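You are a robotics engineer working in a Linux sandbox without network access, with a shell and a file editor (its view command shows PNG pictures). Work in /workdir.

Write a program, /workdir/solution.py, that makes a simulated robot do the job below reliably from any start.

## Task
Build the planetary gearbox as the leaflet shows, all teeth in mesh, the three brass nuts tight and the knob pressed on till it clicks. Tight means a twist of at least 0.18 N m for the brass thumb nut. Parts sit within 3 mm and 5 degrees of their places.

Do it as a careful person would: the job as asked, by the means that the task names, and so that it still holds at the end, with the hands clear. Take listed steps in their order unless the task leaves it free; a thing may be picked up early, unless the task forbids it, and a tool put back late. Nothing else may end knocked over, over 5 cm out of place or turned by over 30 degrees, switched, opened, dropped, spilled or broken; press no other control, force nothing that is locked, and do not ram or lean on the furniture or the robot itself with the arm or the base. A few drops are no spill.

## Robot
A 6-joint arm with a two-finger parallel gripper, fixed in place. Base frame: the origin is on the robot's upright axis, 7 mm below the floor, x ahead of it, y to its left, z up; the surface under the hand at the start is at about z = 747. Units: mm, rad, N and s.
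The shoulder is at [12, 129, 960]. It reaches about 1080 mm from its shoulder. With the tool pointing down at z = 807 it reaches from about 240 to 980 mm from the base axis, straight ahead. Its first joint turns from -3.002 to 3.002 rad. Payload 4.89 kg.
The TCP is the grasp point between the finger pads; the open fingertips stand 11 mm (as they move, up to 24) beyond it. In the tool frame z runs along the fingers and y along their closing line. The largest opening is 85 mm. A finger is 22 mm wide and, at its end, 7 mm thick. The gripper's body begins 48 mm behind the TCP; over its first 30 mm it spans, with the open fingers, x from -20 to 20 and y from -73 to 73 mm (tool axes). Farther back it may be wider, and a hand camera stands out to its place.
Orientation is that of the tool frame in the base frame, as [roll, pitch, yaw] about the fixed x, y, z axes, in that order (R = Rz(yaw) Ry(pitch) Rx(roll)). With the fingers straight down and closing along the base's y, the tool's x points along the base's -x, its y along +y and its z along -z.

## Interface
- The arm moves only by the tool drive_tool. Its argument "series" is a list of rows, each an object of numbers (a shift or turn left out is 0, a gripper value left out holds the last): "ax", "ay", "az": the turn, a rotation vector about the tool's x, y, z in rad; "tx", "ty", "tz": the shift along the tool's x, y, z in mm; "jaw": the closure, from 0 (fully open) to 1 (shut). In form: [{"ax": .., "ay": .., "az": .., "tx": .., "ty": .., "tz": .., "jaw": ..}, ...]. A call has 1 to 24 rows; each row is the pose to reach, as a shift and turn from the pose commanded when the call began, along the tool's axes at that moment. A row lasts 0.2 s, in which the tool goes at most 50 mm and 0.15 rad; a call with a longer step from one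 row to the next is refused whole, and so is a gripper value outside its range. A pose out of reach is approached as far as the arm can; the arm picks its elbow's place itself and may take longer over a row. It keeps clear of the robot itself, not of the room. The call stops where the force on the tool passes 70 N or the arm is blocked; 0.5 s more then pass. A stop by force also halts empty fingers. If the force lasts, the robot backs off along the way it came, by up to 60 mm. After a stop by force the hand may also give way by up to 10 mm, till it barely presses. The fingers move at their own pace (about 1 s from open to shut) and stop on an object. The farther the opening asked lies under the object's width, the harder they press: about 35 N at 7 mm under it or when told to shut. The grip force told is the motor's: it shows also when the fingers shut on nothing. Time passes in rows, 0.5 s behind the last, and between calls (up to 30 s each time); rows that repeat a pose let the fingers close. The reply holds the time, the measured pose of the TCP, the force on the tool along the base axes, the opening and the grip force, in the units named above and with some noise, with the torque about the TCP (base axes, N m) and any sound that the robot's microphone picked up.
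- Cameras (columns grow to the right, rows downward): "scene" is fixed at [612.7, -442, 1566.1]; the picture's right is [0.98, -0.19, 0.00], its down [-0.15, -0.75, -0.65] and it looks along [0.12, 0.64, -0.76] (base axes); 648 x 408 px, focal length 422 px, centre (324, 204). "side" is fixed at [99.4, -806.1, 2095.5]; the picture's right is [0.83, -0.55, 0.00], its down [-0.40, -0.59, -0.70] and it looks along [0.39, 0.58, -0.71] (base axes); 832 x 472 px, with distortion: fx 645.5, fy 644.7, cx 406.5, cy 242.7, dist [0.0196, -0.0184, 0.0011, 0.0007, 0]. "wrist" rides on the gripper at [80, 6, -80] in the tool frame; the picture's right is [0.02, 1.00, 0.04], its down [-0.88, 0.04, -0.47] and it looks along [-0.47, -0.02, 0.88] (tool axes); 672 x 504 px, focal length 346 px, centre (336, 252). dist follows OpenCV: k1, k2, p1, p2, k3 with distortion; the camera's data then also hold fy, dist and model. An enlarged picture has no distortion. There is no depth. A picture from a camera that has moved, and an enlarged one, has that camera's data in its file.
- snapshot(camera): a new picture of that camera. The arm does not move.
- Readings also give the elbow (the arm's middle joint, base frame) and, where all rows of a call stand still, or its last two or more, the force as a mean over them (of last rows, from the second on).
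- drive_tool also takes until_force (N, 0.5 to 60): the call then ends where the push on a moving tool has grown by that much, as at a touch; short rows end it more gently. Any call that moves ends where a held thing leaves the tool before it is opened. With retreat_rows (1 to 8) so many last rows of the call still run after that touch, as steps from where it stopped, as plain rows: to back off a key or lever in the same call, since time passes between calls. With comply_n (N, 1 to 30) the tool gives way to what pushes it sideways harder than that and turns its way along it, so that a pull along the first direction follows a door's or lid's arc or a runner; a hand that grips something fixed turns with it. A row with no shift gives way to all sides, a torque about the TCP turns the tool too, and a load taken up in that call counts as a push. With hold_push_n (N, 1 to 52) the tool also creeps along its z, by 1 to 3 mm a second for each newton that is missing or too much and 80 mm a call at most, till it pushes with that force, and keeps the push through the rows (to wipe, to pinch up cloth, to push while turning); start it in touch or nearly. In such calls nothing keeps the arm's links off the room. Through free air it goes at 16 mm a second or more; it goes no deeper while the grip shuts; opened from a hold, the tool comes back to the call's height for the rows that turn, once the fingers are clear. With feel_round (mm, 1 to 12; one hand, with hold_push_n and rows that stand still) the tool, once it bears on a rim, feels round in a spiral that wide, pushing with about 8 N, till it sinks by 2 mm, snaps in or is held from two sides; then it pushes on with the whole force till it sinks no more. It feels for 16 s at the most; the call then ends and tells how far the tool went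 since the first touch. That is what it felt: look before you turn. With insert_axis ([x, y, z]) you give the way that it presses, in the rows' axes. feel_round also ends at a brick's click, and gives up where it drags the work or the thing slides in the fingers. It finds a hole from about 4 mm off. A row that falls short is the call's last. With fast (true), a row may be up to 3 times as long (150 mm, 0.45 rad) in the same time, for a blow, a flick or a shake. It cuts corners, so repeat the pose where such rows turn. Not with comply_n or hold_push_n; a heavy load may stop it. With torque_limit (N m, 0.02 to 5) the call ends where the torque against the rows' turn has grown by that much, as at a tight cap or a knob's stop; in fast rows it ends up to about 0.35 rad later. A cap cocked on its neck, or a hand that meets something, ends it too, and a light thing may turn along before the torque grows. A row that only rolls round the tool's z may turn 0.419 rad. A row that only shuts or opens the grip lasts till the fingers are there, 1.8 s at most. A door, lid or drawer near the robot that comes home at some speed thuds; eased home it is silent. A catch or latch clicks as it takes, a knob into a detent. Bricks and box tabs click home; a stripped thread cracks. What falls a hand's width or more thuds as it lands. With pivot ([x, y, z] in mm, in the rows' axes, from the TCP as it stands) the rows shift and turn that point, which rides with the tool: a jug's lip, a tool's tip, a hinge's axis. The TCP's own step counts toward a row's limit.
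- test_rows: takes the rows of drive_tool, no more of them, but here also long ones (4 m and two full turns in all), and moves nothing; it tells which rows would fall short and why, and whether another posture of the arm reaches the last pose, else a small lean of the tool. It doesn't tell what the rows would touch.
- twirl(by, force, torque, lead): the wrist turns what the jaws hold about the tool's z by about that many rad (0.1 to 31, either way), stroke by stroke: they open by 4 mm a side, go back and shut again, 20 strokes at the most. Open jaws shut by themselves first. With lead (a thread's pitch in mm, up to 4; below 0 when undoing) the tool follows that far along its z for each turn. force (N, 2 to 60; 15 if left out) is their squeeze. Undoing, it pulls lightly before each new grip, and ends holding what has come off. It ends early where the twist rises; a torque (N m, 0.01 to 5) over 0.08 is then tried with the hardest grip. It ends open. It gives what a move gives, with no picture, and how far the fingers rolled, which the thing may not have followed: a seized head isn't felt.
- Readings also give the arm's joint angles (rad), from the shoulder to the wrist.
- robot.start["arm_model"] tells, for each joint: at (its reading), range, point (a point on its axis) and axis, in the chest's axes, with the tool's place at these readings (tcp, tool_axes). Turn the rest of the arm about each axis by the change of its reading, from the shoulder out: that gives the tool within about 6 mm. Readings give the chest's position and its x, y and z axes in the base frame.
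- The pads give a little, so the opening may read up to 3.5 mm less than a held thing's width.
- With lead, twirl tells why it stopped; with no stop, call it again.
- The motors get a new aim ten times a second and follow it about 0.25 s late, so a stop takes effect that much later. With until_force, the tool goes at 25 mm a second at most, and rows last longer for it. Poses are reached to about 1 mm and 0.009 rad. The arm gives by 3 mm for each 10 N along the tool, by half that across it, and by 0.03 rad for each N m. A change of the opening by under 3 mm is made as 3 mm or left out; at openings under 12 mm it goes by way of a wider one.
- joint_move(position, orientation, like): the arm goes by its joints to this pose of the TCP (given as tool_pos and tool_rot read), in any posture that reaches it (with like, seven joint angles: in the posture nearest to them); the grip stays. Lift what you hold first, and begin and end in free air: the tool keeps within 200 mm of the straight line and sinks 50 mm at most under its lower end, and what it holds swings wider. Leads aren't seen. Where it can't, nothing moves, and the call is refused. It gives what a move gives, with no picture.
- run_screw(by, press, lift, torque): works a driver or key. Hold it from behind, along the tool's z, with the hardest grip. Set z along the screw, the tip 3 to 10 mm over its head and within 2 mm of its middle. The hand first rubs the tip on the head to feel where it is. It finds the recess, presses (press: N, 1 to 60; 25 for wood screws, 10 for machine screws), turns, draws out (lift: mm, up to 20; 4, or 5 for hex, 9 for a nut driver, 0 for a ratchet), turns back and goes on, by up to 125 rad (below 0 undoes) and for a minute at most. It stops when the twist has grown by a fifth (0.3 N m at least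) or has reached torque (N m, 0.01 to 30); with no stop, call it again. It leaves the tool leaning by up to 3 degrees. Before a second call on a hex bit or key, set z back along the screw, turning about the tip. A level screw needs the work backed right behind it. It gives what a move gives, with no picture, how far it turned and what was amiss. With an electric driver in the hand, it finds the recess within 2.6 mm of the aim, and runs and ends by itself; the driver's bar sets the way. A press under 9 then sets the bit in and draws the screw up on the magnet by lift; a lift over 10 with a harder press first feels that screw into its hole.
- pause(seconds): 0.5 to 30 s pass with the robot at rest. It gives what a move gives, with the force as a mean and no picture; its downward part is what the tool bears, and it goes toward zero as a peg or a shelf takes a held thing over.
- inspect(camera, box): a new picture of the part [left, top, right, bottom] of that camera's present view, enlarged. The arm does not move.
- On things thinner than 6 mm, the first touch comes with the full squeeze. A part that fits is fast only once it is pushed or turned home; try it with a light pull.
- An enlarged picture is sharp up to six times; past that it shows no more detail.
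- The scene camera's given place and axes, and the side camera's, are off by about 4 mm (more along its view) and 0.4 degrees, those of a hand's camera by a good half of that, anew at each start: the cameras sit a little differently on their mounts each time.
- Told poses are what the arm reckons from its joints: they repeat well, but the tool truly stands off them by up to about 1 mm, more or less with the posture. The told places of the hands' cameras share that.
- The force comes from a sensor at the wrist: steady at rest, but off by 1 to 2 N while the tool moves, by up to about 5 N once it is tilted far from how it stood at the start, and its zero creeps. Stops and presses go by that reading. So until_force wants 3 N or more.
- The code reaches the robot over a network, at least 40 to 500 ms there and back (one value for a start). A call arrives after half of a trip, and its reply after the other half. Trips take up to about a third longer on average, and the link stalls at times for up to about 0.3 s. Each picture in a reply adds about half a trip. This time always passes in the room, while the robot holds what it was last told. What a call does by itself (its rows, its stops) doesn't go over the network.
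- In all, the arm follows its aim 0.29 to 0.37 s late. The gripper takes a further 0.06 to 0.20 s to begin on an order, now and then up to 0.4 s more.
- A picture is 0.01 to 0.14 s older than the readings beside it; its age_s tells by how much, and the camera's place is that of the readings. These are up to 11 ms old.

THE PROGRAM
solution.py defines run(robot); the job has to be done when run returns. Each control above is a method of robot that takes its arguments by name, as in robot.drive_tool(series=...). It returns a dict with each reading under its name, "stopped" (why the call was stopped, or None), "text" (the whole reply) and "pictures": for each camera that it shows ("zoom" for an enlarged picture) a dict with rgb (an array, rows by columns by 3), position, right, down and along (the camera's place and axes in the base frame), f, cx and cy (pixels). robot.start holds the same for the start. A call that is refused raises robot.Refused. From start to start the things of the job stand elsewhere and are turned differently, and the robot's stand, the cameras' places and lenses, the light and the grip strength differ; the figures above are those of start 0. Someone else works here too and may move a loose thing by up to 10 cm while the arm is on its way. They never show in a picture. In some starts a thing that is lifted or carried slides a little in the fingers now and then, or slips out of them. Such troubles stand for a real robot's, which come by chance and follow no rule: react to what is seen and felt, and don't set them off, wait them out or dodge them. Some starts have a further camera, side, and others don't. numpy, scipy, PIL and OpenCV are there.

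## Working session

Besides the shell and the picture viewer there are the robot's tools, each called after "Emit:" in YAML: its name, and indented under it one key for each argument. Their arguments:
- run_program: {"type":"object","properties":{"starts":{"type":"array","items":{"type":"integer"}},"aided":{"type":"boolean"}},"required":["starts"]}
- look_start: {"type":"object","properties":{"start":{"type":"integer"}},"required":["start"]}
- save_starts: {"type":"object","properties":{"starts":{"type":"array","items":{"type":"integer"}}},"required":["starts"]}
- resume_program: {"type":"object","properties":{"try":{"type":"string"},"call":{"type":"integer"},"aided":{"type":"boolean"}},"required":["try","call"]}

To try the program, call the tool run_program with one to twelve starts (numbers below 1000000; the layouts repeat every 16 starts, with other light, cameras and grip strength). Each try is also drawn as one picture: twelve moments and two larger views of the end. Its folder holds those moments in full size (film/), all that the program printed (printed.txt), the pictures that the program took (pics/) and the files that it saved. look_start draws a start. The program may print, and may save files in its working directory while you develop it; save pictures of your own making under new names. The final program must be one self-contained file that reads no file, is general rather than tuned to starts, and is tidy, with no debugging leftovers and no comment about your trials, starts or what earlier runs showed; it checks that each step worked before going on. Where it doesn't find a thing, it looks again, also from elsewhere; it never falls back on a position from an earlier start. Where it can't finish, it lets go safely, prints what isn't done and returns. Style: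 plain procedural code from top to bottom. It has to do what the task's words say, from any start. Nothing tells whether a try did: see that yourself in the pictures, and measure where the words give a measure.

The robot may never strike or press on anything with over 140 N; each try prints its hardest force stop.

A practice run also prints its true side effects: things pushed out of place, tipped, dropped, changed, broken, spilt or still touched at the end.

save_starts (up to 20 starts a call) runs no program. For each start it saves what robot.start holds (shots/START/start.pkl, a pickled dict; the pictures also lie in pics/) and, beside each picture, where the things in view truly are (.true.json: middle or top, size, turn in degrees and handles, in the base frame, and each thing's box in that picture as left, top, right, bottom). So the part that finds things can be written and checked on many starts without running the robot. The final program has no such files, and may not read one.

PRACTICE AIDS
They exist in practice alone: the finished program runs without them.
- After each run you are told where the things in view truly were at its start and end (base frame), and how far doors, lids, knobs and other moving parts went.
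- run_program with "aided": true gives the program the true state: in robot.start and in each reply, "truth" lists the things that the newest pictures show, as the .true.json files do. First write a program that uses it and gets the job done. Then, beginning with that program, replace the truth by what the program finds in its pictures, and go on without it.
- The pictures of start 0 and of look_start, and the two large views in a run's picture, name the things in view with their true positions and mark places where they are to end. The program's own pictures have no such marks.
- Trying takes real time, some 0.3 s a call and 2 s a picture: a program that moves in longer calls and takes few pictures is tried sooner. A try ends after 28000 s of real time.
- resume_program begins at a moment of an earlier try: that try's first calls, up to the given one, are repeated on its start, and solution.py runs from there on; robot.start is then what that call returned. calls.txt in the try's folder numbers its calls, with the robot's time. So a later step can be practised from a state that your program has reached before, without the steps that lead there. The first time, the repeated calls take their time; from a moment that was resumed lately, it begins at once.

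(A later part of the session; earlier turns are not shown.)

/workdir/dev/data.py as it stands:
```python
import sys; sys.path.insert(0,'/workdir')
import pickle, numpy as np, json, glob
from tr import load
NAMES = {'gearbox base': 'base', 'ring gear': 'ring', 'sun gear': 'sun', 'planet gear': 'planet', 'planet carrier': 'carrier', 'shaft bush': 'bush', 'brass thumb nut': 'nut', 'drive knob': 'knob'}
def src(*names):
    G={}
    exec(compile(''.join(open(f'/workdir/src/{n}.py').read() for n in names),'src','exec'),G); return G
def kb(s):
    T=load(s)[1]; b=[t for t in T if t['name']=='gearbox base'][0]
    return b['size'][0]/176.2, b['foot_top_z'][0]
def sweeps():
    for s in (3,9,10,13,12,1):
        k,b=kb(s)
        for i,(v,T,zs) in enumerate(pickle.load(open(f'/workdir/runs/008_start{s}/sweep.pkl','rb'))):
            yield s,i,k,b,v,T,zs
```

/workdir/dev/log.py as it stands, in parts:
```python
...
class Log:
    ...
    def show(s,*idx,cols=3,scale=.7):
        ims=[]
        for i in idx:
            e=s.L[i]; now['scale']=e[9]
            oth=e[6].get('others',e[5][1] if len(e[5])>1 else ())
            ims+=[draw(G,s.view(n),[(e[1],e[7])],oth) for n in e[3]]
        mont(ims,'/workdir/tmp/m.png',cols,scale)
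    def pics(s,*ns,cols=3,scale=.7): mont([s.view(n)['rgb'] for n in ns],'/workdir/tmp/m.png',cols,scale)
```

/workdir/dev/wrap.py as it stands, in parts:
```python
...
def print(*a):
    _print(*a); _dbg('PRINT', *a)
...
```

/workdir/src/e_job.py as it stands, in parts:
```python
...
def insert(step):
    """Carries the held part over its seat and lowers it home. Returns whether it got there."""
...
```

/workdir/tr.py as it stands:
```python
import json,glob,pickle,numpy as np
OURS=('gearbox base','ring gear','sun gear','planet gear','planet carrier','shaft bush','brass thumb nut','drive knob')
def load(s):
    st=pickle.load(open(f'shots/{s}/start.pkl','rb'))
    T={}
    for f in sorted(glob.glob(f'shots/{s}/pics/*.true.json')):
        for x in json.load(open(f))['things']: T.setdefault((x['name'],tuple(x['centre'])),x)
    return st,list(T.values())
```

```bash
cd /workdir && cat dev/summ.py dev/t.sh dev/log.py dev/ed.py; python3 dev/summ.py 011 | cut -c1-220 | head -120
```

```text
import sys,re,glob,collections
for d in sorted(sum([glob.glob(f'/workdir/runs/{a}*') for a in sys.argv[1:]],[])):
    L=open(d+'/trace.txt').read().split('\n'); ev=[]; low=collections.defaultdict(list)
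    for l in L:
        l=l.replace('np.float64','').replace('array','')
        w=l.split()
        if l.startswith('>'):
            n,name,rest=w[1],w[3],' '.join(w[4:]).replace(', ',',')
            if name=='calibrate': ev.append('cal'+rest[:58].replace('(','').replace(')',''))
            elif name=='find_missing' and not rest.startswith('((),[])'): ev.append(f'{n} search{rest[rest.rfind("["):]}')
            elif name in('find','pick','best_grip') and rest=='None': ev.append(f'{n} {name} None')
            elif name in('check_hold','check_work') and rest.startswith('(False'): ev.append(f'{n} {name} F')
            elif name in('measure_base','tighten') and rest=='False': ev.append(f'{n} {name} F')
            elif name=='insert' and 'False' in rest: ev.append(f'{n} insert F')
            elif name=='put_down': ev.append(f'{n} put_down')
            elif name=='wiggle': ev.append(f'{n} wiggle{rest}')
            elif name=='press' and not rest.startswith('(6,'): ev.append(f'{n} press{rest}')
            elif name=='find':
                t=[float(x) for x in re.search(r'tilt \[(.*?)\]',rest).group(1).split(',')]
                if max(map(abs,t))>3 or 'FLIP' in rest: ev.append(f'{n} tilted{t}'+('FLIP' if 'FLIP' in rest else ''))
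            elif name=='mount': ev.append('<'+rest.split("'")[1][:2]+('>' if 'True' in rest else ' FAILED>'))
        elif l.startswith('#'):
            if 'left the tool' in l: ev.append(f'{w[0]} DROP@{w[3]}')
            elif 'stopped' in l and 'as much as was asked' not in l and 'rose to the torque' not in l: ev.append(f'{w[0]} {w[3]} '+l[l.index('stopped'):][:90])
            elif 'short' in l or 'reach' in l: ev.append(f'{w[0]} '+l[-150:])
            if 'heard' in l: ev.append(f'{w[0]} '+l[l.index('heard'):].split('|')[0].strip())
        elif l.startswith('  fit'):
            if w[2] in('check_base','pick','check_work','find'): low[w[2]].append((float(w[-1][2:]),w[1],w[0][3:]))
        elif l.startswith('cpu'): ev.append(f'cpu {float(w[1]):.0f} start {float(w[3])%1e5:.0f} wall {float(w[4]):.0f}')
    print(d.split('/')[-1],'; '.join(ev).replace('>; <',' '))
    print('    min',{k:min([x for x in v if x[1]!='sun'] or v) for k,v in low.items()})
#!/bin/bash
# t.sh run from to [width]
awk -v a=$2 -v b=$3 '/^#/{n=substr($1,2)+0} /^> #/{n=substr($2,2)+0} n>=a&&n<=b' /workdir/runs/$1/trace.txt | sed -f /workdir/dev/short.sed | sed 's/array//g; s/np.float64//g; s/<_g//g; s/ drive / /; s/ M\[[^]]*\]//' | cut -c1-${4:-160}
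import sys; sys.path.insert(0,'/workdir/dev')
from data import *; from draw import *; from mont import mont
import types
G=src('a_shapes','b_vision','c_motion','d_find','e_job'); globals().update({k:v for k,v in G.items() if not k.startswith('__')})
np.set_printoptions(suppress=True,precision=2,linewidth=200)
def ps(p): return f"{p[:3, 3].round(2).tolist()} yaw {np.degrees(yaw_of(p)):.1f} tilt {np.degrees(tilt_of(p)):.1f}"
class Log:
    def __init__(s,run):
        s.run=run; s.L=pickle.load(open(f'/workdir/runs/{run}/log.pkl','rb')); s.V={e[1]['n']:e[1] for e in s.L if e[0]=='view'}
    def view(s,n):
        v=s.V[n]
        return tones(dict(v,rgb=cv2.imdecode(v['png'],1)))
    def state(s,call):
        fs=[(int(f.split('now_')[1].split('_')[0]),f) for f in glob.glob(f'/workdir/runs/{s.run}/now_*')]
        now.update(pickle.load(open(max([x for x in fs if x[0]<=call] or [min(fs)])[1],'rb')))
    def show(s,*idx,cols=3,scale=.7):
        ims=[]
        for i in idx:
            e=s.L[i]; now['scale']=e[9]
            oth=e[6].get('others',e[5][1] if len(e[5])>1 else ())
            ims+=[draw(G,s.view(n),[(e[1],e[7])],oth) for n in e[3]]
        mont(ims,'/workdir/tmp/m.png',cols,scale)
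    def pics(s,*ns,cols=3,scale=.7): mont([s.view(n)['rgb'] for n in ns],'/workdir/tmp/m.png',cols,scale)
def sub(p,*pairs):
    p='/workdir/src/'+p; s=open(p).read()
    for a,b in zip(pairs[::2],pairs[1::2]):
        assert s.count(a)==1,(s.count(a),a); s=s.replace(a,b)
    open(p,'w').write(s)
def func(p,name,text):
    import re
    p='/workdir/src/'+p; s=open(p).read(); a=s.index('\ndef '+name+'(')+1
    m=re.search(r'\n\n\n',s[a:]); b=a+m.start()+1 if m else len(s)
    open(p,'w').write(s[:a]+text.lstrip('\n')+s[b:] if text else s[:a]+s[b+2:])
011_start49 calTrue,1.065,746.85,[-0.18 ,-0.322,0.159],[-0.001,0.; <ri>; #97 wiggle(0.7,([ 0.04,-0.17,0.89])); <su pl pl>; #161 put_down; <pl>; #196 put_down; <ca nu nu nu>; #315 put_down; <bu>; #361 press(30,([0.63,0.47
    min {'find': (0.78, 'nut', '[251]'), 'pick': (0.7, 'carrier', '[223]'), 'check_base': (0.73, 'base', '[185]'), 'check_work': (0.78, 'carrier', '[237]')}
011_start50 calTrue,0.9431,745.94,[ 1.622,-0.908,0.257],[-0.002,-; <ri su>; #105 wiggle(0.7,([ 0.18,0.05,-0.64])); <pl pl pl ca nu nu nu bu>; #293 put_down; #318 press(30,([ 0.87,-0.14,1.56]),False); #319 heard: snap; #3
    min {'find': (0.71, 'carrier', '[187]'), 'pick': (0.84, 'knob', '[260]'), 'check_base': (0.83, 'base', '[243]'), 'check_work': (0.85, 'carrier', '[199]')}
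011_start51 calTrue,0.9194,739.42,[-2.968,-1.647,-0.631],[ 0.001,; <ri su>; #100 wiggle(0.7,([ 0.12,-0.72,2.73])); #101 wiggle(1.0,([ 0.02,-0.72,0.63])); <pl>; #128 wiggle(0.7,([ 0.28,-0.09,0.71])); <pl>; #151 wiggle(0.7
    min {'find': (0.72, 'carrier', '[181]'), 'pick': (0.83, 'knob', '[248]'), 'check_base': (0.68, 'base', '[169]'), 'check_work': (0.77, 'carrier', '[193]')}
011_start52 calTrue,0.9506,741.15,[-0.117,-1.483,-4.823],[-0.002,; <ri su pl pl pl ca nu>; #210 DROP@travel<insert<_g; #210 insert F; #213 search[]); #219 tilted[-0.62, -0.09]FLIP; #230 put_down; #235 tilted[-0.44, 0.1]F
    min {'find': (0.0, 'nut', '[330]'), 'pick': (0.85, 'nut', '[234]'), 'check_base': (0.82, 'base', '[201]'), 'check_work': (0.87, 'carrier', '[191]')}
011_start53 calTrue,1.0194,747.59,[ 0.587,-3.454,4.18 ],[-0. ,-0.; <ri su pl pl>; #160 wiggle(0.7,([ 0.19,-0.1 ,24.71])); #161 wiggle(1.0,([ 0.09,0. ,24.41])); #162 wiggle(1.0,([ 0.09,-0.1 ,24.01])); #165 check_hold F; #
    min {'find': (0.9, 'planet', '[170]'), 'pick': (0.9, 'planet', '[172]'), 'check_base': (0.18, 'base', '[270]'), 'check_work': (0.88, 'planet', '[198]')}
011_start54 calTrue,1.0555,732.44,[ 0.601,-2.803,-1.195],[-0.003,; #52 search[]); <ri su pl pl>; #170 wiggle(0.7,([ 0.01,-0.11,0.63])); <pl ca nu nu nu bu>; #313 wiggle(0.7,([ 0.47,-0.07,1.71])); #318 press(30,([-0.07,0.
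    min {'find': (0.42, 'carrier', '[198]'), 'pick': (0.81, 'bush', '[250]'), 'check_base': (0.79, 'base', '[186]'), 'check_work': (0.84, 'carrier', '[210]')}
011_start55 calTrue,0.965,736.56,[-0.748,-3.781,5.757],[ 0.003,0.; <ri su pl>; #122 wiggle(0.7,([-0.55,0.53,1.27])); <pl>; #146 wiggle(0.7,([ 0.11,-0.28,0.76])); <pl ca nu nu nu>; #256 pick None; #256 check_hold F; #264 
    min {'find': (0.0, 'bush', '[234]'), 'pick': (0.0, 'bush', '[232]'), 'check_base': (0.73, 'base', '[161]'), 'check_work': (0.83, 'carrier', '[185]')}
011_start57 calTrue,0.9587,732.12,[ 1.52 ,-0.058,3.555],[0.001,0.; #44 search[]); <ri su pl pl>; #141 pick None; #141 check_hold F; #149 search[]); <pl ca nu nu>; #267 put_down; <nu bu>; #331 heard: snap; #331 press(30,(
    min {'find': (0.02, 'planet', '[182]'), 'pick': (0.03, 'planet', '[180]'), 'check_base': (0.82, 'base', '[132]'), 'check_work': (0.78, 'carrier', '[232]')}
011_start58 calTrue,1.0306,737.16,[-1.078,-2.35 ,-0.383],[-0.003,; <ri>; #87 wiggle(0.7,([-0.06,-0.17,0.56])); <su pl>; #138 wiggle(0.7,([-0.48,0.65,0.62])); <pl>; #162 wiggle(0.7,([-0.36,-0.34,0.82])); <pl ca nu nu nu>;
    min {'find': (0.02, 'knob', '[296]'), 'pick': (0.61, 'knob', '[292]'), 'check_base': (0.75, 'base', '[213]'), 'check_work': (0.75, 'carrier', '[237]')}
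011_start59 calTrue,1.0358,730.26,[ 2.76 ,-4.222,-1.958],[0.004,0; <ri su pl pl pl ca nu nu nu bu>; #316 heard: snap; #316 press(30,([0.81,0.23,1.42]),True); <kn>; cpu 37 start 62830 wall 1334
    min {'find': (0.64, 'carrier', '[217]'), 'pick': (0.81, 'knob', '[284]'), 'check_base': (0.75, 'base', '[169]'), 'check_work': (0.87, 'carrier', '[229]')}
011_start62 calFalse,1.0,742.0,[0.,0.,0.],[0.,0.,0.]; calFalse,1.0,742.0,[0.,0.,0.],[0.,0.,0.]; calFalse,1.0,742.0,[0.,0.,0.],[0.,0.,0.]; calFalse,1.0,742.0,[0.,0.,0.],[0.,0.,0.]; calFalse,1.0,742.0,[0.,0.,0.],[0.,0.,0.]
    min {}
011_start63 calTrue,0.9269,738.55,[ 0.645,-2.623,2.353],[-0.002,-; <ri>; #77 wiggle(0.7,([-0.18,-0.09,0.58])); <su pl>; #117 DROP@travel<insert<_g; #117 insert F; #120 search[]); <pl>; #159 wiggle(0.7,([-0.45,0.38,5.93])
    min {'find': (0.56, 'carrier', '[189]'), 'pick': (0.77, 'knob', '[263]'), 'check_base': (0.75, 'base', '[177]'), 'check_work': (0.8, 'carrier', '[208]')}
```

```bash
cd /workdir && grep -v '^#' runs/011_start62/trace.txt | cut -c1-200 | grep -v 'fit.*ring calibrate' | head -90
```

```text
> #10 t25.1 calibrate (False, 1.0, 742.0, array([0., 0., 0.]), array([0., 0., 0.]))
> #20 t52.0 calibrate (False, 1.0, 742.0, array([0., 0., 0.]), array([0., 0., 0.]))
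> #30 t78.5 calibrate (False, 1.0, 742.0, array([0., 0., 0.]), array([0., 0., 0.]))
> #49 t126.2 calibrate (False, 1.0, 742.0, array([0., 0., 0.]), array([0., 0., 0.]))
> #59 t152.4 calibrate (False, 1.0, 742.0, array([0., 0., 0.]), array([0., 0., 0.]))
> #69 t178.9 calibrate (False, 1.0, 742.0, array([0., 0., 0.]), array([0., 0., 0.]))
> #88 t225.2 calibrate (False, 1.0, 742.0, array([0., 0., 0.]), array([0., 0., 0.]))
> #98 t251.4 calibrate (False, 1.0, 742.0, array([0., 0., 0.]), array([0., 0., 0.]))
> #108 t278.3 calibrate (False, 1.0, 742.0, array([0., 0., 0.]), array([0., 0., 0.]))
> #119 t308.6 calibrate (False, 1.0, 742.0, array([0., 0., 0.]), array([0., 0., 0.]))
> #129 t335.4 calibrate (False, 1.0, 742.0, array([0., 0., 0.]), array([0., 0., 0.]))
> #139 t362.8 calibrate (False, 1.0, 742.0, array([0., 0., 0.]), array([0., 0., 0.]))
SNAP 140 start
> #140 t369.3 get_bearings (False, None)
PRINT Not done: ring, sun, planet 1, planet 2, planet 3, carrier, nut 1, nut 2, nut 3, bush, knob
cpu 76.488241836 wall 1799162875.1598687 310.9523766040802
```

```bash
cd /workdir && dev/t.sh 011_start62 0 10 170 | head -60; python3 -c "
import sys; sys.path.insert(0,'dev')
from log import *
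L=Log('011_start62'); print(sorted(L.V)[:10]); L.pics(*sorted(L.V)[:6])
"
```

```text
#1 t2.4 travel<viewpoints<get_bearings [619.3,28.2,1091.8] F[0.5,-0.1,0.7] op0.0 g70.2  
#3 t7.3 travel<calibrate [563.1,230.3,882.2] F[0.3,-0.3,0.5] op85.2 g0.0  
  fit[2] ring calibrate [4] [567.45,245.08,773.13] yaw -4.45 tilt [-0.09,0.32] d [0.35,-0.03,-0.78] m=0.22
  fit[3] ring calibrate [4] [567.56,246.05,768.77] yaw -3.18 tilt [-0.11,0.03] d [0.32,0.22,-0.58] m=0.26
  fit[4] ring calibrate [4] [572.31,242.17,763.19] yaw 1.32 tilt [0.09,0.08] d [0.7,-0.14,-1.6] m=0.22
  fit[5] ring calibrate [4] [575.37,238.14,756.81] yaw -3.30 tilt [-0.08,-0.2] d [1.09,0.19,-3.42] m=0.38
  fit[6] ring calibrate [4] [576.99,238.77,754.5] yaw -3.35 tilt [-0.09,-0.11] d [0.88,0.11,-1.17] m=0.41
  fit[7] ring calibrate [4] [577.48,238.98,753.65] yaw -3.32 tilt [-0.13,-0.26] d [-0.47,-0.38,2.54] m=0.48
  fit[8] ring calibrate [4] [577.45,239.08,740.26] yaw -3.29 tilt [0.07,-0.31] d [2.74,0.7,-6.3] m=0.96
  fit[9] ring calibrate [4] [577.45,239.08,740.26] yaw -3.29 tilt [0.07,-0.3] d [0.91,-0.01,-1.74] m=0.96
  fit[10] ring calibrate [4] [577.45,239.09,740.25] yaw -3.29 tilt [0.07,-0.3] d [-0.92,-0.72,2.81] m=0.96
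  fit[11] ring calibrate [4] [580.04,237.52,731.69] yaw 0.00 tilt [-0.3,0.67] d [0.68,0.39,-1.19] m=0.36
  fit[12] ring calibrate [4] [582.57,236.43,726.24] yaw 1.86 tilt [-0.46,0.13] d [1.38,0.27,-2.09] m=0.38
  fit[13] ring calibrate [4] [580.04,240.38,722.45] yaw -3.36 tilt [-0.39,-0.3] d [0.4,0.14,-1.31] m=0.39
  fit[14] ring calibrate [4] [580.33,240.44,721.77] yaw -3.35 tilt [-0.51,-0.42] d [-1.14,-0.51,2.56] m=0.40
  fit[15] ring calibrate [4] [584.63,227.35,715.2] yaw 1.28 tilt [0.16,-0.25] d [-0.37,0.06,0.55] m=0.25
  fit[16] ring calibrate [4] [600.06,248.05,710.55] yaw -0.59 tilt [0.16,-0.32] d [-0.28,-0.24,0.46] m=0.33
#5 t14.5 travel<calibrate [570.2,252.3,845.4] F[0.3,0.4,0.4] op85.2 g0.1  
  fit[18] ring calibrate [6] [580.01,236.79,748.97] yaw -7.67 tilt [0.14,-0.46] d [-0.0,0.09,1.01] m=0.26
  fit[19] ring calibrate [6] [583.02,237.66,739.71] yaw -3.31 tilt [-0.23,-0.22] d [0.48,-2.34,-4.41] m=0.96
  fit[20] ring calibrate [6] [583.02,237.67,739.71] yaw -3.31 tilt [-0.23,-0.22] d [-0.35,-0.57,-0.55] m=0.96
  fit[21] ring calibrate [6] [583.02,237.67,739.71] yaw -3.31 tilt [-0.23,-0.22] d [-1.18,2.04,3.31] m=0.96
  fit[22] ring calibrate [6] [581.43,235.5,732.87] yaw -7.88 tilt [0.28,-0.06] d [0.63,-0.06,0.32] m=0.31
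#7 t19.8 travel<calibrate [528.9,212.6,844.5] F[-0.2,2.1,1.3] op85.2 g0.0  
  fit[24] ring calibrate [8] [567.91,236.88,743.73] yaw -7.77 tilt [-1.59,0.35] d [2.05,0.95,-2.36] m=0.38
  fit[25] ring calibrate [8] [576.49,238.5,739.99] yaw -3.23 tilt [-0.05,-0.21] d [2.47,1.28,-2.91] m=0.98
  fit[26] ring calibrate [8] [576.48,238.5,740.0] yaw -3.23 tilt [-0.05,-0.21] d [-0.62,-0.01,0.29] m=0.97
  fit[27] ring calibrate [8] [576.49,238.5,739.99] yaw -3.23 tilt [-0.05,-0.21] d [-3.69,-1.3,3.47] m=0.98
  fit[28] ring calibrate [8] [583.89,236.56,732.37] yaw -8.48 tilt [-1.01,-0.0] d [0.62,0.54,-0.96] m=0.34
#9 t25.1 travel<calibrate [581.5,224.4,844.8] F[0.3,0.4,0.0] op85.2 g0.1  
  fit[30] ring calibrate [10] [576.77,224.86,747.1] yaw -7.45 tilt [0.17,-1.01] d [0.01,0.22,-0.6] m=0.29
  fit[31] ring calibrate [10] [575.66,233.55,740.07] yaw -3.26 tilt [0.13,-0.04] d [-0.55,1.98,-3.78] m=0.96
  fit[32] ring calibrate [10] [575.66,233.55,740.07] yaw -3.26 tilt [0.14,-0.04] d [0.02,0.11,0.08] m=0.96
  fit[33] ring calibrate [10] [575.66,233.55,740.07] yaw -3.26 tilt [0.13,-0.04] d [0.58,-1.75,3.93] m=0.96
  fit[34] ring calibrate [10] [579.41,236.88,732.12] yaw 1.46 tilt [0.16,-0.45] d [-0.17,-0.28,-0.16] m=0.29
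> #10 t25.1 calibrate (False,1.0,742.0,([0.,0.,0.]),([0.,0.,0.]))
[2, 4, 6, 8, 10, 12, 14, 16, 18, 20]
```

View /workdir/tmp/m.png

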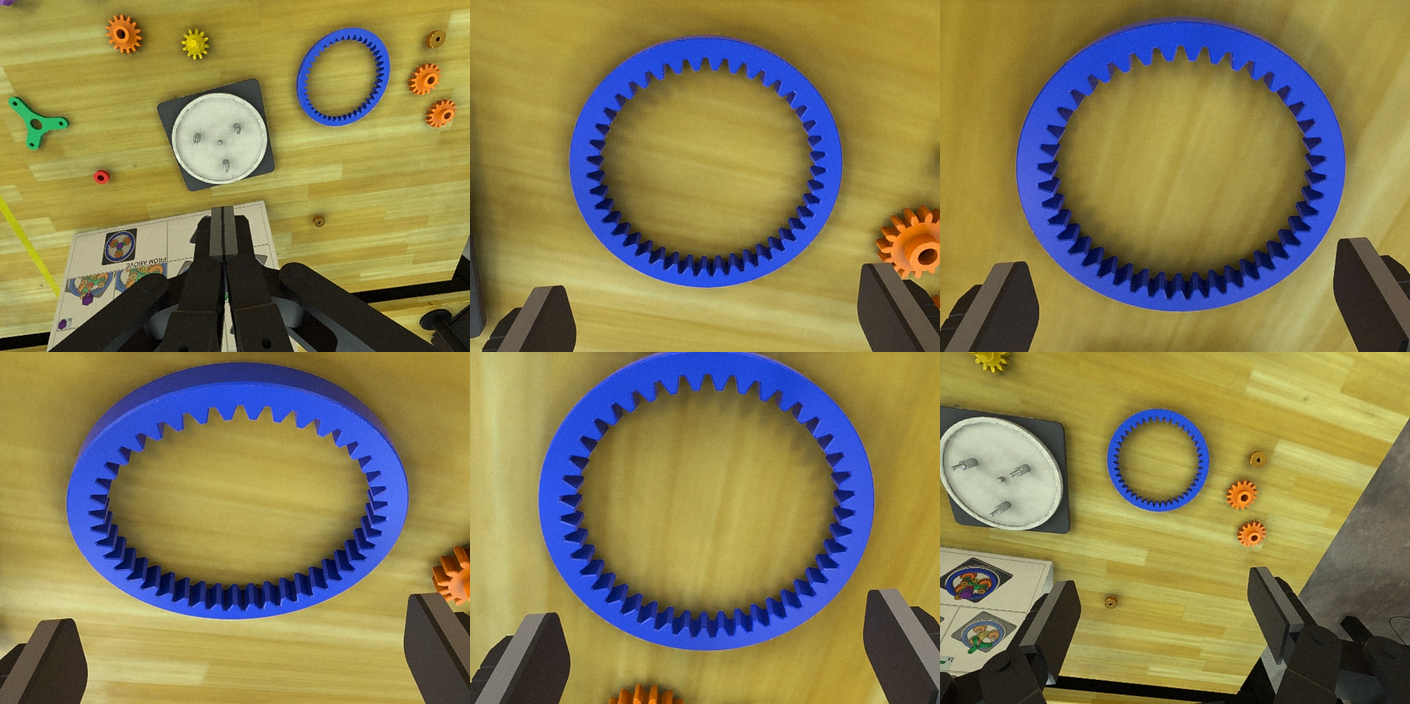

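```bash
cd /workdir && python3 dev/summ.py 011_start52 011_start53; dev/t.sh 011_start53 147 166 170 | head -70
```

```text
011_start52 calTrue,0.9506,741.15,[-0.117,-1.483,-4.823],[-0.002,; <ri su pl pl pl ca nu>; #210 DROP@travel<insert<_g; #210 insert F; #213 search[]); #219 tilted[-0.62, -0.09]FLIP; #230 put_down; #235 tilted[-0.44, 0.1]FLIP; #246 put_down; #256 search[]); #263 search[]); #267 tilted[-22.3, -52.78]FLIP; <nu FAILED>; cpu 44 start 62878 wall 747
    min {'find': (0.0, 'nut', '[330]'), 'pick': (0.85, 'nut', '[234]'), 'check_base': (0.82, 'base', '[201]'), 'check_work': (0.87, 'carrier', '[191]')}
011_start53 calTrue,1.0194,747.59,[ 0.587,-3.454,4.18 ],[-0. ,-0.; <ri su pl pl>; #160 wiggle(0.7,([ 0.19,-0.1 ,24.71])); #161 wiggle(1.0,([ 0.09,0. ,24.41])); #162 wiggle(1.0,([ 0.09,-0.1 ,24.01])); #165 check_hold F; #165 insert F; #166 DROP@travel<put_down<_g; #166 put_down; #200 search['planet']); #235 search['base','planet']); #235 measure_base F; <pl FAILED>; cpu 46 start 62852 wall 412
    min {'find': (0.9, 'planet', '[170]'), 'pick': (0.9, 'planet', '[172]'), 'check_base': (0.18, 'base', '[270]'), 'check_work': (0.88, 'planet', '[198]')}
#148 t218.7 go<pick [805.5,428.5,799.2] F[0.0,0.0,0.1] op31.9 g0.0  
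#149 t220.3 go<pick [805.3,428.5,785.7] F[-0.1,-0.3,0.3] op31.9 g0.0 {'until_force': 7} 
#150 t221.8 set_fingers<pick [805.3,428.5,785.9] F[-0.2,-0.2,0.4] op22.5 g30.4  
#151 t223.2 go<pick [805.3,428.5,806.0] F[0.3,-0.2,-0.8] op22.5 g29.7  
> #151 t223.2 pick planet [-0.19,-0.15,-38.39] yaw -45.22 tilt [0.02,-0.06] op 22.5
  fit[210] planet check_hold [152] [805.32,428.31,767.49] yaw -10.93 tilt [0.02,-0.03] d [0.04,0.09,-0.03] m=0.89
> #152 t223.2 check_hold (True,'planet [-0.13,-0.11,-38.41] yaw -45.24 tilt [-0.0,-0.06] op 22.5')
#153 t227.8 travel<insert [650.3,112.1,865.3] F[0.0,0.2,-0.3] op22.5 g29.6  
  fit[212] base check_base [154] [676.34,144.27,747.25] yaw -6.85 tilt [0.06,0.04] d [0.13,-0.18,-0.06] m=0.87
  fit[214] planet check_hold [155] [650.35,111.81,826.63] yaw 7.36 tilt [-0.1,0.04] d [0.03,0.07,-0.03] m=0.83
> #155 t227.8 check_hold (True,'planet [-0.08,-0.1,-38.43] yaw -45.22 tilt [-0.05,-0.05] op 22.5')
#156 t230.1 go<insert [650.4,112.1,851.2] F[0.0,-0.1,-0.2] op22.5 g29.7 {'until_force': 8} 
#157 t231.4 settle<insert [651.3,111.3,851.1] F[-0.1,-0.2,-0.4] op22.5 g29.9  
#158 t232.7 settle<insert [651.4,111.3,851.0] F[0.4,-0.1,-0.1] op22.5 g29.6  
#159 t235.4 go<press [651.6,111.6,828.9] F[0.0,0.2,0.6] op5.7 g29.4 {'until_force': 6} stopped in row 10 TOUCH
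> #159 t235.4 press (6,([ 0.19, 0.  ,25.01]),False)
#160 t240.8 wiggle<insert [651.6,111.5,828.6] F[1.9,-0.7,6.0] op5.7 g29.0 {'hold_push_n': 7} 
> #160 t240.8 wiggle (0.7,([ 0.19,-0.1 ,24.71]))
#161 t246.2 wiggle<insert [651.5,111.6,828.3] F[2.3,-0.5,6.1] op5.7 g29.3 {'hold_push_n': 7} 
> #161 t246.2 wiggle (1.0,([ 0.09, 0.  ,24.41]))
#162 t251.5 wiggle<insert [651.5,111.5,827.9] F[-0.6,-2.1,6.3] op5.7 g28.9 {'hold_push_n': 7} 
> #162 t251.5 wiggle (1.0,([ 0.09,-0.1 ,24.01]))
#163 t253.0 go<insert [650.6,112.3,827.7] F[-3.1,1.4,-1.6] op5.7 g29.0 {'until_force': 12} stopped in row 4 TOUCH
  fit[216] base check_base [164] [675.28,144.76,747.25] yaw -7.43 tilt [0.11,-0.01] d [-0.93,0.3,-0.06] m=0.89
  fit[218] planet check_hold [165] [650.45,111.91,789.29] yaw 5.33 tilt [0.31,-0.17] d [0.27,-0.06,-0.0] m=0.21
  fit[219] planet check_hold [165] [649.28,104.35,789.7] yaw -2.99 tilt [0.62,0.19] d [-0.19,-0.27,0.4] m=0.22
  fit[220] planet check_hold [165] [650.3,106.83,784.99] yaw 0.74 tilt [-1.3,-2.29] d [0.85,0.81,-0.3] m=0.22
  fit[221] planet check_hold [165] [649.67,110.69,779.91] yaw 7.12 tilt [-2.2,-3.76] d [-0.12,1.86,-1.38] m=0.34
  fit[222] planet check_hold [165] [644.75,106.93,785.04] yaw 11.52 tilt [8.74,10.48] d [0.3,-0.03,-2.64] m=0.27
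  fit[223] planet check_hold [165] [648.44,108.28,787.21] yaw 5.75 tilt [-3.59,-5.28] d [-0.8,-0.64,-0.43] m=0.29
  fit[224] planet check_hold [165] [638.46,104.74,789.08] yaw -3.74 tilt [13.89,17.06] d [-0.2,1.24,-0.1] m=0.25
  fit[225] planet check_hold [165] [649.53,110.6,787.87] yaw 7.90 tilt [-13.69,-17.55] d [1.13,0.3,-1.21] m=0.31
> #165 t253.0 check_hold (False,'planet [-0.08,-0.1,-38.43] yaw -45.22 tilt [-0.05,-0.05] op 5.7')
> #165 t253.0 insert ((('planet',2),),False)
#166 t256.8 travel<put_down [647.7,78.0,866.6] F[0.1,0.3,-0.3] op0.0 g22.4  stopped in row 5: the held thing left the tool; the commanded pose is now the measured one
> #166 t256.8 put_down [647.7  78.  866.6]
```

```bash
cd /workdir && dev/t.sh 011_start52 207 268 170 | grep -v 'fit.*recognise' | head -90
```

```text
#207 t537.5 set_fingers<pick [778.2,-7.9,770.9] F[0.7,-0.5,1.5] op23.8 g48.8  
#208 t539.1 go<pick [778.6,-8.3,791.2] F[0.8,-0.7,0.2] op23.8 g48.3  
> #208 t539.1 pick nut [0.85,0.18,-29.84] yaw -0.03 tilt [0.24,-0.21] op 23.8
  fit[211] nut check_hold [209] [779.56,-8.55,760.95] yaw -3.06 tilt [0.11,-0.01] d [-0.05,-0.3,-0.01] m=0.80
> #209 t539.1 check_hold (True,'nut [0.82,-0.03,-29.84] yaw -0.14 tilt [0.26,-0.21] op 23.8')
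#210 t541.3 travel<insert [707.3,-11.0,846.4] F[0.5,-0.1,0.5] op0.0 g39.8  stopped in row 5: the held thing left the tool; the commanded pose is now the measured one
> #210 t541.3 insert ((('nut',1),),False)
#211 t543.3 travel<hover<viewpoints [707.6,-11.4,911.0] F[0.1,-0.3,1.0] op85.1 g0.0  
> #213 t543.3 recognise ('nut',([745.,101.,756.]),1,'[753.7,109.14,755.5] yaw 13.55 tilt [-0.09,-0.0] FLIP')
> #213 t543.3 find_missing ((([707.3 ,-11.  ,741.15]),),[])
> #213 t543.3 recover 
#214 t547.7 travel<hover<mount [605.3,-24.7,851.4] F[0.0,-0.6,1.1] op85.1 g0.1  
  fit[228] base check_base [215] [605.4,-25.24,740.9] yaw -105.56 tilt [0.13,-0.02] d [-0.36,-0.17,-0.22] m=0.87
#216 t550.9 travel<hover<find [753.5,109.3,856.4] F[-0.2,0.0,1.1] op85.1 g0.0  
  fit[230] nut find [217] [753.61,109.37,755.49] yaw 7.56 tilt [-0.1,0.0] FLIP d [-0.09,0.23,-0.01] m=0.77
#218 t554.5 travel<hover<find [753.9,108.6,866.2] F[0.4,-0.7,0.8] op85.1 g0.1  
  fit[232] nut find [217,219] [753.47,109.29,755.79] yaw 24.69 tilt [-0.62,-0.09] FLIP d [-0.14,-0.09,0.3] m=0.78
> #219 t554.5 find ('nut','[753.47,109.29,755.79] yaw 24.69 tilt [-0.62,-0.09] FLIP')
> #219 t554.5 best_grip (True,'swivel 0.03 lean 3 spare 242')
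#220 t559.7 travel<pick [752.4,109.2,785.5] F[0.4,-0.2,0.8] op33.3 g0.0  
  fit[234] nut pick [221] [753.55,109.28,755.81] yaw 24.15 tilt [-0.6,-0.08] FLIP d [0.08,-0.01,0.02] m=0.85
#222 t561.3 go<pick [752.4,109.2,785.8] F[0.3,-0.3,0.7] op33.3 g0.0  
#223 t563.3 go<pick [752.3,108.9,767.1] F[0.6,-0.3,1.4] op33.3 g0.1 {'until_force': 7} 
#224 t565.2 set_fingers<pick [752.3,108.9,767.2] F[0.5,-0.5,1.3] op23.8 g48.3  
#225 t566.8 go<pick [752.4,108.9,786.7] F[0.6,0.1,0.6] op23.8 g48.9  
> #225 t566.8 pick nut [0.54,0.2,-11.45] yaw 17.97 tilt [-4.32,-0.1] FLIP op 23.8
  fit[236] nut check_hold [226] [753.44,108.99,775.52] yaw 101.00 tilt [-0.61,-0.12] FLIP d [-0.05,-0.35,-0.02] m=0.74
> #226 t566.8 check_hold (True,'nut [0.48,-0.04,-11.46] yaw 18.18 tilt [-4.31,-0.12] FLIP op 23.8')
#227 t572.8 travel<put_down [490.6,-192.3,780.1] F[-0.3,-1.9,1.5] op23.8 g49.1  
#228 t575.3 go<put_down [491.1,-192.4,764.1] F[-0.8,-1.9,1.6] op0.0 g35.9 {'until_force': 5} stopped in row 7 TOUCH
#229 t576.8 set_fingers<put_down [491.0,-192.4,764.2] F[-1.0,-1.8,2.0] op11.9 g0.0  
#230 t578.6 go<withdraw<put_down [490.3,-191.6,838.8] F[-0.4,-1.8,1.4] op11.9 g0.0  
> #230 t578.6 put_down [ 490.3 -191.6  838.8]
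#231 t579.7 go<withdraw<recover [490.3,-191.6,838.6] F[-0.5,-1.8,1.2] op11.9 g0.0  
> #231 t579.7 recover 
#232 t583.1 travel<hover<find [476.2,-185.5,856.6] F[0.3,-0.9,1.3] op85.1 g0.1  
  fit[238] nut find [233] [462.99,-179.76,741.14] yaw -2.10 tilt [-0.0,0.0] d [0.04,-0.12,-0.01] m=0.39
#234 t586.8 travel<hover<find [477.0,-186.4,866.1] F[0.8,-0.3,0.8] op85.1 g0.1  
  fit[240] nut find [233,235] [462.08,-179.19,740.47] yaw -10.36 tilt [-0.14,-1.02] d [-0.9,0.57,-0.67] m=0.40
> #235 t586.8 recognise ('nut',([ 477.,-186., 756.]),2,'[461.94,-179.3,756.55] yaw -23.21 tilt [-0.44,0.1] FLIP')
> #235 t586.8 find ('nut','[461.94,-179.3,756.55] yaw -23.21 tilt [-0.44,0.1] FLIP')
> #235 t586.8 best_grip (True,'swivel 0.03 lean 40 spare 644')
#236 t593.0 travel<pick [454.2,-176.4,786.6] F[0.2,0.2,1.0] op33.3 g0.0  
  fit[255] nut pick [237] [461.54,-179.35,756.43] yaw -25.80 tilt [-0.44,0.11] FLIP d [-0.4,-0.05,-0.12] m=0.90
#238 t594.7 go<pick [454.2,-176.3,786.6] F[0.2,0.0,1.1] op33.3 g0.0  
#239 t596.7 go<pick [454.0,-176.3,767.7] F[0.3,0.3,1.4] op33.3 g0.1 {'until_force': 7} 
#240 t598.6 set_fingers<pick [453.8,-176.1,767.6] F[0.3,-0.3,1.8] op23.8 g48.9  
#241 t600.1 go<pick [453.2,-175.4,786.6] F[0.8,-0.3,1.6] op23.8 g49.1  
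> #241 t600.1 pick nut [-0.67,-0.05,-13.96] yaw -20.21 tilt [-36.95,0.14] FLIP op 23.8
  fit[257] nut check_hold [242] [461.28,-178.89,775.71] yaw -108.33 tilt [-0.51,0.18] FLIP d [0.18,-0.22,0.2] m=0.78
> #242 t600.1 check_hold (True,'nut [-0.45,-0.15,-13.96] yaw -20.30 tilt [-36.97,0.19] FLIP op 23.8')
#243 t605.7 travel<put_down [493.6,-193.3,777.6] F[-0.4,-2.1,1.0] op23.8 g48.9  
#244 t607.9 go<put_down [493.8,-193.6,764.2] F[-0.1,-2.5,2.6] op23.8 g48.5 {'until_force': 5} stopped in row 6 TOUCH
#245 t609.6 set_fingers<put_down [493.9,-193.6,764.1] F[-0.1,-2.9,2.3] op35.6 g0.0  
#246 t611.4 go<withdraw<put_down [494.1,-193.9,839.5] F[-0.7,-1.9,2.1] op35.6 g0.2  
> #246 t611.4 put_down [ 494.1 -193.9  839.5]
> #246 t611.4 recover 
#247 t614.7 travel<hover<find [476.1,-185.9,856.1] F[0.4,-0.7,2.1] op85.1 g0.0  
  fit[259] nut find [248] [472.98,-187.59,741.15] yaw -54.01 tilt [0.0,0.0] d [0.07,0.07,-0.0] m=0.33
#249 t618.4 travel<hover<find [476.3,-186.2,866.1] F[0.3,-0.3,1.5] op85.1 g0.2  
  fit[261] nut find [248,250] [472.65,-184.76,741.64] yaw -51.85 tilt [-0.79,-9.48] d [-0.33,2.84,0.5] m=0.37
> #250 t618.4 recognise ('nut',([ 476.,-186., 756.]),2,False)
#251 t623.4 travel<hover<viewpoints [476.1,-185.9,910.9] F[0.6,-0.1,0.2] op85.1 g0.0  
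> #253 t623.4 recognise ('nut',([ 469.,-184., 756.]),1,False)
> #254 t623.4 recognise ('nut',([593.,-51.,756.]),1,False)
> #255 t623.4 recognise ('nut',([584., -6.,756.]),1,False)
> #256 t623.4 recognise ('nut',([632.,-45.,756.]),1,'[612.1,-67.93,745.91] yaw 13.56 tilt [38.62,11.35]')
> #256 t623.4 find_missing ((([ 476.053,-185.915, 756.15 ]),),[])
#257 t631.9 travel<hover<find [617.7,-66.4,856.2] F[0.2,-0.8,1.4] op85.1 g0.1  
  fit[330] nut find [258] [603.38,-70.34,745.91] yaw 17.98 tilt [39.04,9.83] d [0.03,0.74,-0.0] m=0.00
#259 t635.6 travel<hover<find [617.4,-66.8,866.2] F[0.0,0.1,0.6] op85.1 g0.1  
  fit[332] nut find [258,260] [603.34,-69.72,745.75] yaw 18.10 tilt [37.79,8.54] d [-0.04,0.63,-0.15] m=0.68
> #260 t635.6 recognise ('nut',([617.,-66.,756.]),2,False)
#261 t640.8 travel<hover<viewpoints [617.4,-66.3,911.2] F[0.2,-0.2,1.3] op85.1 g0.0  
> #263 t640.8 recognise ('nut',([586.,-61.,756.]),1,'[588.2,-46.82,753.19] yaw -108.39 tilt [-18.56,-54.21] FLIP')
> #263 t640.8 find_missing ((([617.222,-66.422,756.342]),),[])
#264 t644.9 travel<hover<find [585.8,-54.4,856.0] F[0.4,-0.5,1.5] op85.1 g0.1  
  fit[361] nut find [265] [589.46,-47.81,753.19] yaw -115.06 tilt [-21.68,-53.04] FLIP d [0.55,-0.99,-0.0] m=0.73
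#266 t648.5 travel<hover<find [585.8,-54.4,866.5] F[0.1,0.3,0.7] op85.1 g0.1  
  fit[363] nut find [265,267] [589.29,-47.97,753.12] yaw -115.19 tilt [-22.3,-52.78] FLIP d [-0.17,-0.15,-0.07] m=0.84
> #267 t648.5 find ('nut','[589.29,-47.97,753.12] yaw -115.19 tilt [-22.3,-52.78] FLIP')
> #267 t648.5 best_grip (True,None)
SNAP 267 nut1
> #267 t648.5 mount ((('nut',1),),False,None)
#268 t651.7 go<run<run [585.5,-54.0,926.0] F[0.2,-0.4,-0.1] op85.1 g0.1  
PRINT Not done: nut 2,nut 3,bush,knob
cpu 43.624375775 wall 1799162877.5841844 746.7862856388092
```

```bash
cd /workdir && python3 -c "
import sys; sys.path.insert(0,'dev')
from log import *
L=Log('011_start52'); ns=[n for n in sorted(L.V) if n>210]; print(ns); L.pics(*[n for n in ns if n in (217,221,226,233,237,242,249,253,260,265,267,255)],cols=4,scale=.55)
"
```

```text
[212, 213, 215, 217, 219, 221, 226, 233, 235, 237, 242, 248, 250, 252, 253, 254, 255, 256, 258, 260, 262, 263, 265, 267]
```

View /workdir/tmp/m.png

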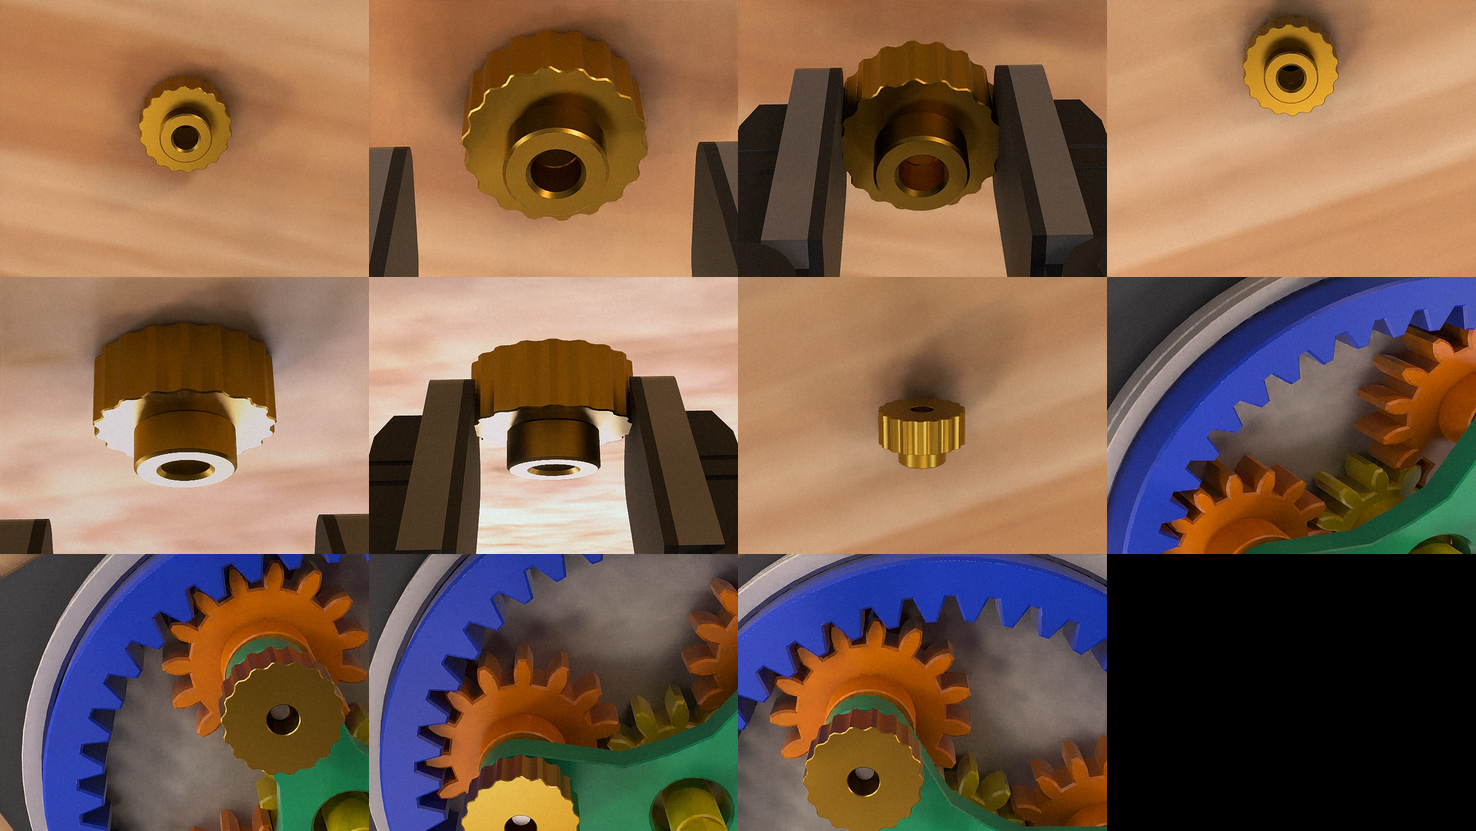

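```bash
cd /workdir
mkdir -p old/v2 && cp src/*.py old/v2/
dev/t.sh 011_start52 249 249 150 | grep recognise; dev/t.sh 011_start63 113 121 150 | grep -v fit; dev/t.sh 011_start53 167 186 150 | grep -v 'fit.*recog' | head -50
```

```text
  fit[262] nut recognise [248] [473.01,-185.9,741.15] yaw -8.51 tilt [0.0,-0.0] d [0.11,0.36,-0.0] m=0.33
  fit[263] nut recognise [248,250] [472.75,-185.68,741.16] yaw -11.32 tilt [0.0,0.0] d [-0.26,0.22,0.02] m=0.35
  fit[264] nut recognise [248] [456.71,-178.68,746.36] yaw -23.03 tilt [40.0,-19.7] d [-0.45,-0.49,0.11] m=0.55
  fit[265] nut recognise [248] [468.87,-192.66,746.01] yaw 58.85 tilt [23.35,34.61] d [-0.51,0.6,-0.24] m=0.41
  fit[266] nut recognise [248] [465.36,-195.07,753.39] yaw 57.64 tilt [27.99,49.99] FLIP d [0.11,-0.12,0.15] m=0.53
  fit[267] nut recognise [248] [476.3,-177.35,753.06] yaw -115.87 tilt [-27.35,-50.33] FLIP d [0.3,-0.12,-0.17] m=0.45
  fit[268] nut recognise [248] [462.7,-180.66,756.32] yaw 175.68 tilt [-0.12,-0.98] FLIP d [-0.05,0.0,-0.04] m=0.32
  fit[269] nut recognise [248,250] [472.67,-187.11,741.95] yaw -14.84 tilt [-1.25,8.06] d [-0.08,-1.43,0.79] m=0.36
  fit[270] nut recognise [248,250] [457.22,-179.56,744.83] yaw -26.13 tilt [40.06,-18.37] d [0.51,-0.89,-1.53] m=0.38
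  fit[271] nut recognise [248,250] [469.14,-192.9,745.28] yaw 57.81 tilt [24.22,34.96] d [0.27,-0.23,-0.73] m=0.39
  fit[272] nut recognise [248,250] [466.98,-195.49,752.7] yaw 64.76 tilt [25.05,51.53] FLIP d [1.62,-0.42,-0.69] m=0.48
  fit[273] nut recognise [248,250] [476.13,-176.68,753.2] yaw -116.06 tilt [-24.69,-51.68] FLIP d [-0.17,0.67,0.14] m=0.49
  fit[274] nut recognise [248,250] [463.29,-181.15,757.05] yaw -114.78 tilt [-2.0,3.72] FLIP d [0.59,-0.49,0.72] m=0.25
#113 t165.3 go<pick [784.4,497.5,775.1] F[-0.8,0.1,-0.1] op29.5 g0.0 {'until_force': 7} 
#114 t166.9 set_fingers<pick [784.4,497.5,775.2] F[-0.6,0.5,0.3] op20.4 g30.9  
#115 t168.2 go<pick [784.3,497.6,795.2] F[-0.5,0.6,-0.5] op20.4 g30.8  
> #115 t168.2 pick planet [-0.69,0.09,-36.88] yaw -29.85 tilt [0.03,0.03] op 20.4
> #116 t168.2 check_hold (True,'planet [-0.67,0.01,-36.9] yaw -29.92 tilt [-0.03,0.03] op 20.4')
#117 t170.2 travel<insert [788.1,385.9,849.4] F[-0.8,0.6,0.0] op0.0 g25.1  stopped in row 7: the held thing left the tool; the commanded pose is now t
> #117 t170.2 insert ((('planet',1),),False)
#118 t172.1 travel<hover<viewpoints [788.7,385.7,908.5] F[0.0,0.2,0.1] op85.3 g0.1  
> #120 t172.1 recognise ('planet',([779.,436.,754.]),1,'[784.85,440.96,738.43] yaw 8.81 tilt [0.04,0.04]')
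> #120 t172.1 find_missing ((([788.1  ,385.9  ,738.546]),),[])
> #120 t172.1 recover 
#121 t176.0 travel<hover<mount [773.5,64.1,848.9] F[-0.1,-0.2,0.7] op85.3 g0.0  
#167 t259.3 travel<hover<viewpoints [647.4,77.9,918.1] F[0.1,0.3,-0.5] op85.3 g0.1  
#169 t262.0 travel<hover<viewpoints [647.8,77.3,1077.1] F[0.1,-0.1,-0.1] op85.3 g0.1  
#171 t266.0 travel<hover<viewpoints [648.0,78.3,947.9] F[0.0,0.0,0.1] op85.3 g0.0  
#173 t271.1 travel<hover<viewpoints [648.1,78.4,947.8] F[0.0,0.1,-0.2] op85.3 g0.1  
#175 t274.9 travel<viewpoints<find_missing [619.1,27.8,1097.3] F[0.4,0.3,-0.1] op0.0 g21.1  
#177 t278.1 travel<viewpoints<find_missing [498.7,-240.5,1098.3] F[0.1,0.4,-0.4] op0.0 g21.6  
#179 t281.3 travel<viewpoints<find_missing [733.9,-412.6,1098.0] F[0.3,0.2,0.3] op0.0 g21.5  
#181 t285.5 travel<viewpoints<find_missing [849.4,39.9,1097.3] F[0.2,-0.6,0.6] op0.0 g21.4  
#183 t289.7 travel<viewpoints<find_missing [688.4,477.8,1096.6] F[-0.1,-0.4,-0.3] op0.0 g21.9  
#185 t293.1 travel<viewpoints<find_missing [485.8,261.0,1097.4] F[0.2,-0.2,-0.4] op0.0 g21.6  
```

```bash
cd /workdir && cat dev/draw.py dev/data.py | head -60; python3 -c "
import sys; sys.path.insert(0,'dev')
from log import *
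L=Log('011_start52'); L.show(266,272,cols=3,scale=.8)
"
```

```text
import cv2, numpy as np
def draw(G, view, parts, others=(), col=(0,255,255)):
    im=view['rgb'].copy()
    for kind,pose in parts:
        pts,_=G['visible_edges'](kind,pose,view,others)
        for u,v in G['project'](view,G['apply'](pose,pts*G['now']['scale'])): cv2.circle(im,(int(u),int(v)),0,col,-1)
    return im
def tones(z): z['tones']=cv2.GaussianBlur(16 * np.sqrt(z['rgb'].astype(np.float32) + 8), (0, 0), 0.9); return z
import sys; sys.path.insert(0,'/workdir')
import pickle, numpy as np, json, glob
from tr import load
NAMES = {'gearbox base': 'base', 'ring gear': 'ring', 'sun gear': 'sun', 'planet gear': 'planet', 'planet carrier': 'carrier', 'shaft bush': 'bush', 'brass thumb nut': 'nut', 'drive knob': 'knob'}
def src(*names):
    G={}
    exec(compile(''.join(open(f'/workdir/src/{n}.py').read() for n in names),'src','exec'),G); return G
def kb(s):
    T=load(s)[1]; b=[t for t in T if t['name']=='gearbox base'][0]
    return b['size'][0]/176.2, b['foot_top_z'][0]
def sweeps():
    for s in (3,9,10,13,12,1):
        k,b=kb(s)
        for i,(v,T,zs) in enumerate(pickle.load(open(f'/workdir/runs/008_start{s}/sweep.pkl','rb'))):
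            yield s,i,k,b,v,T,zs
```

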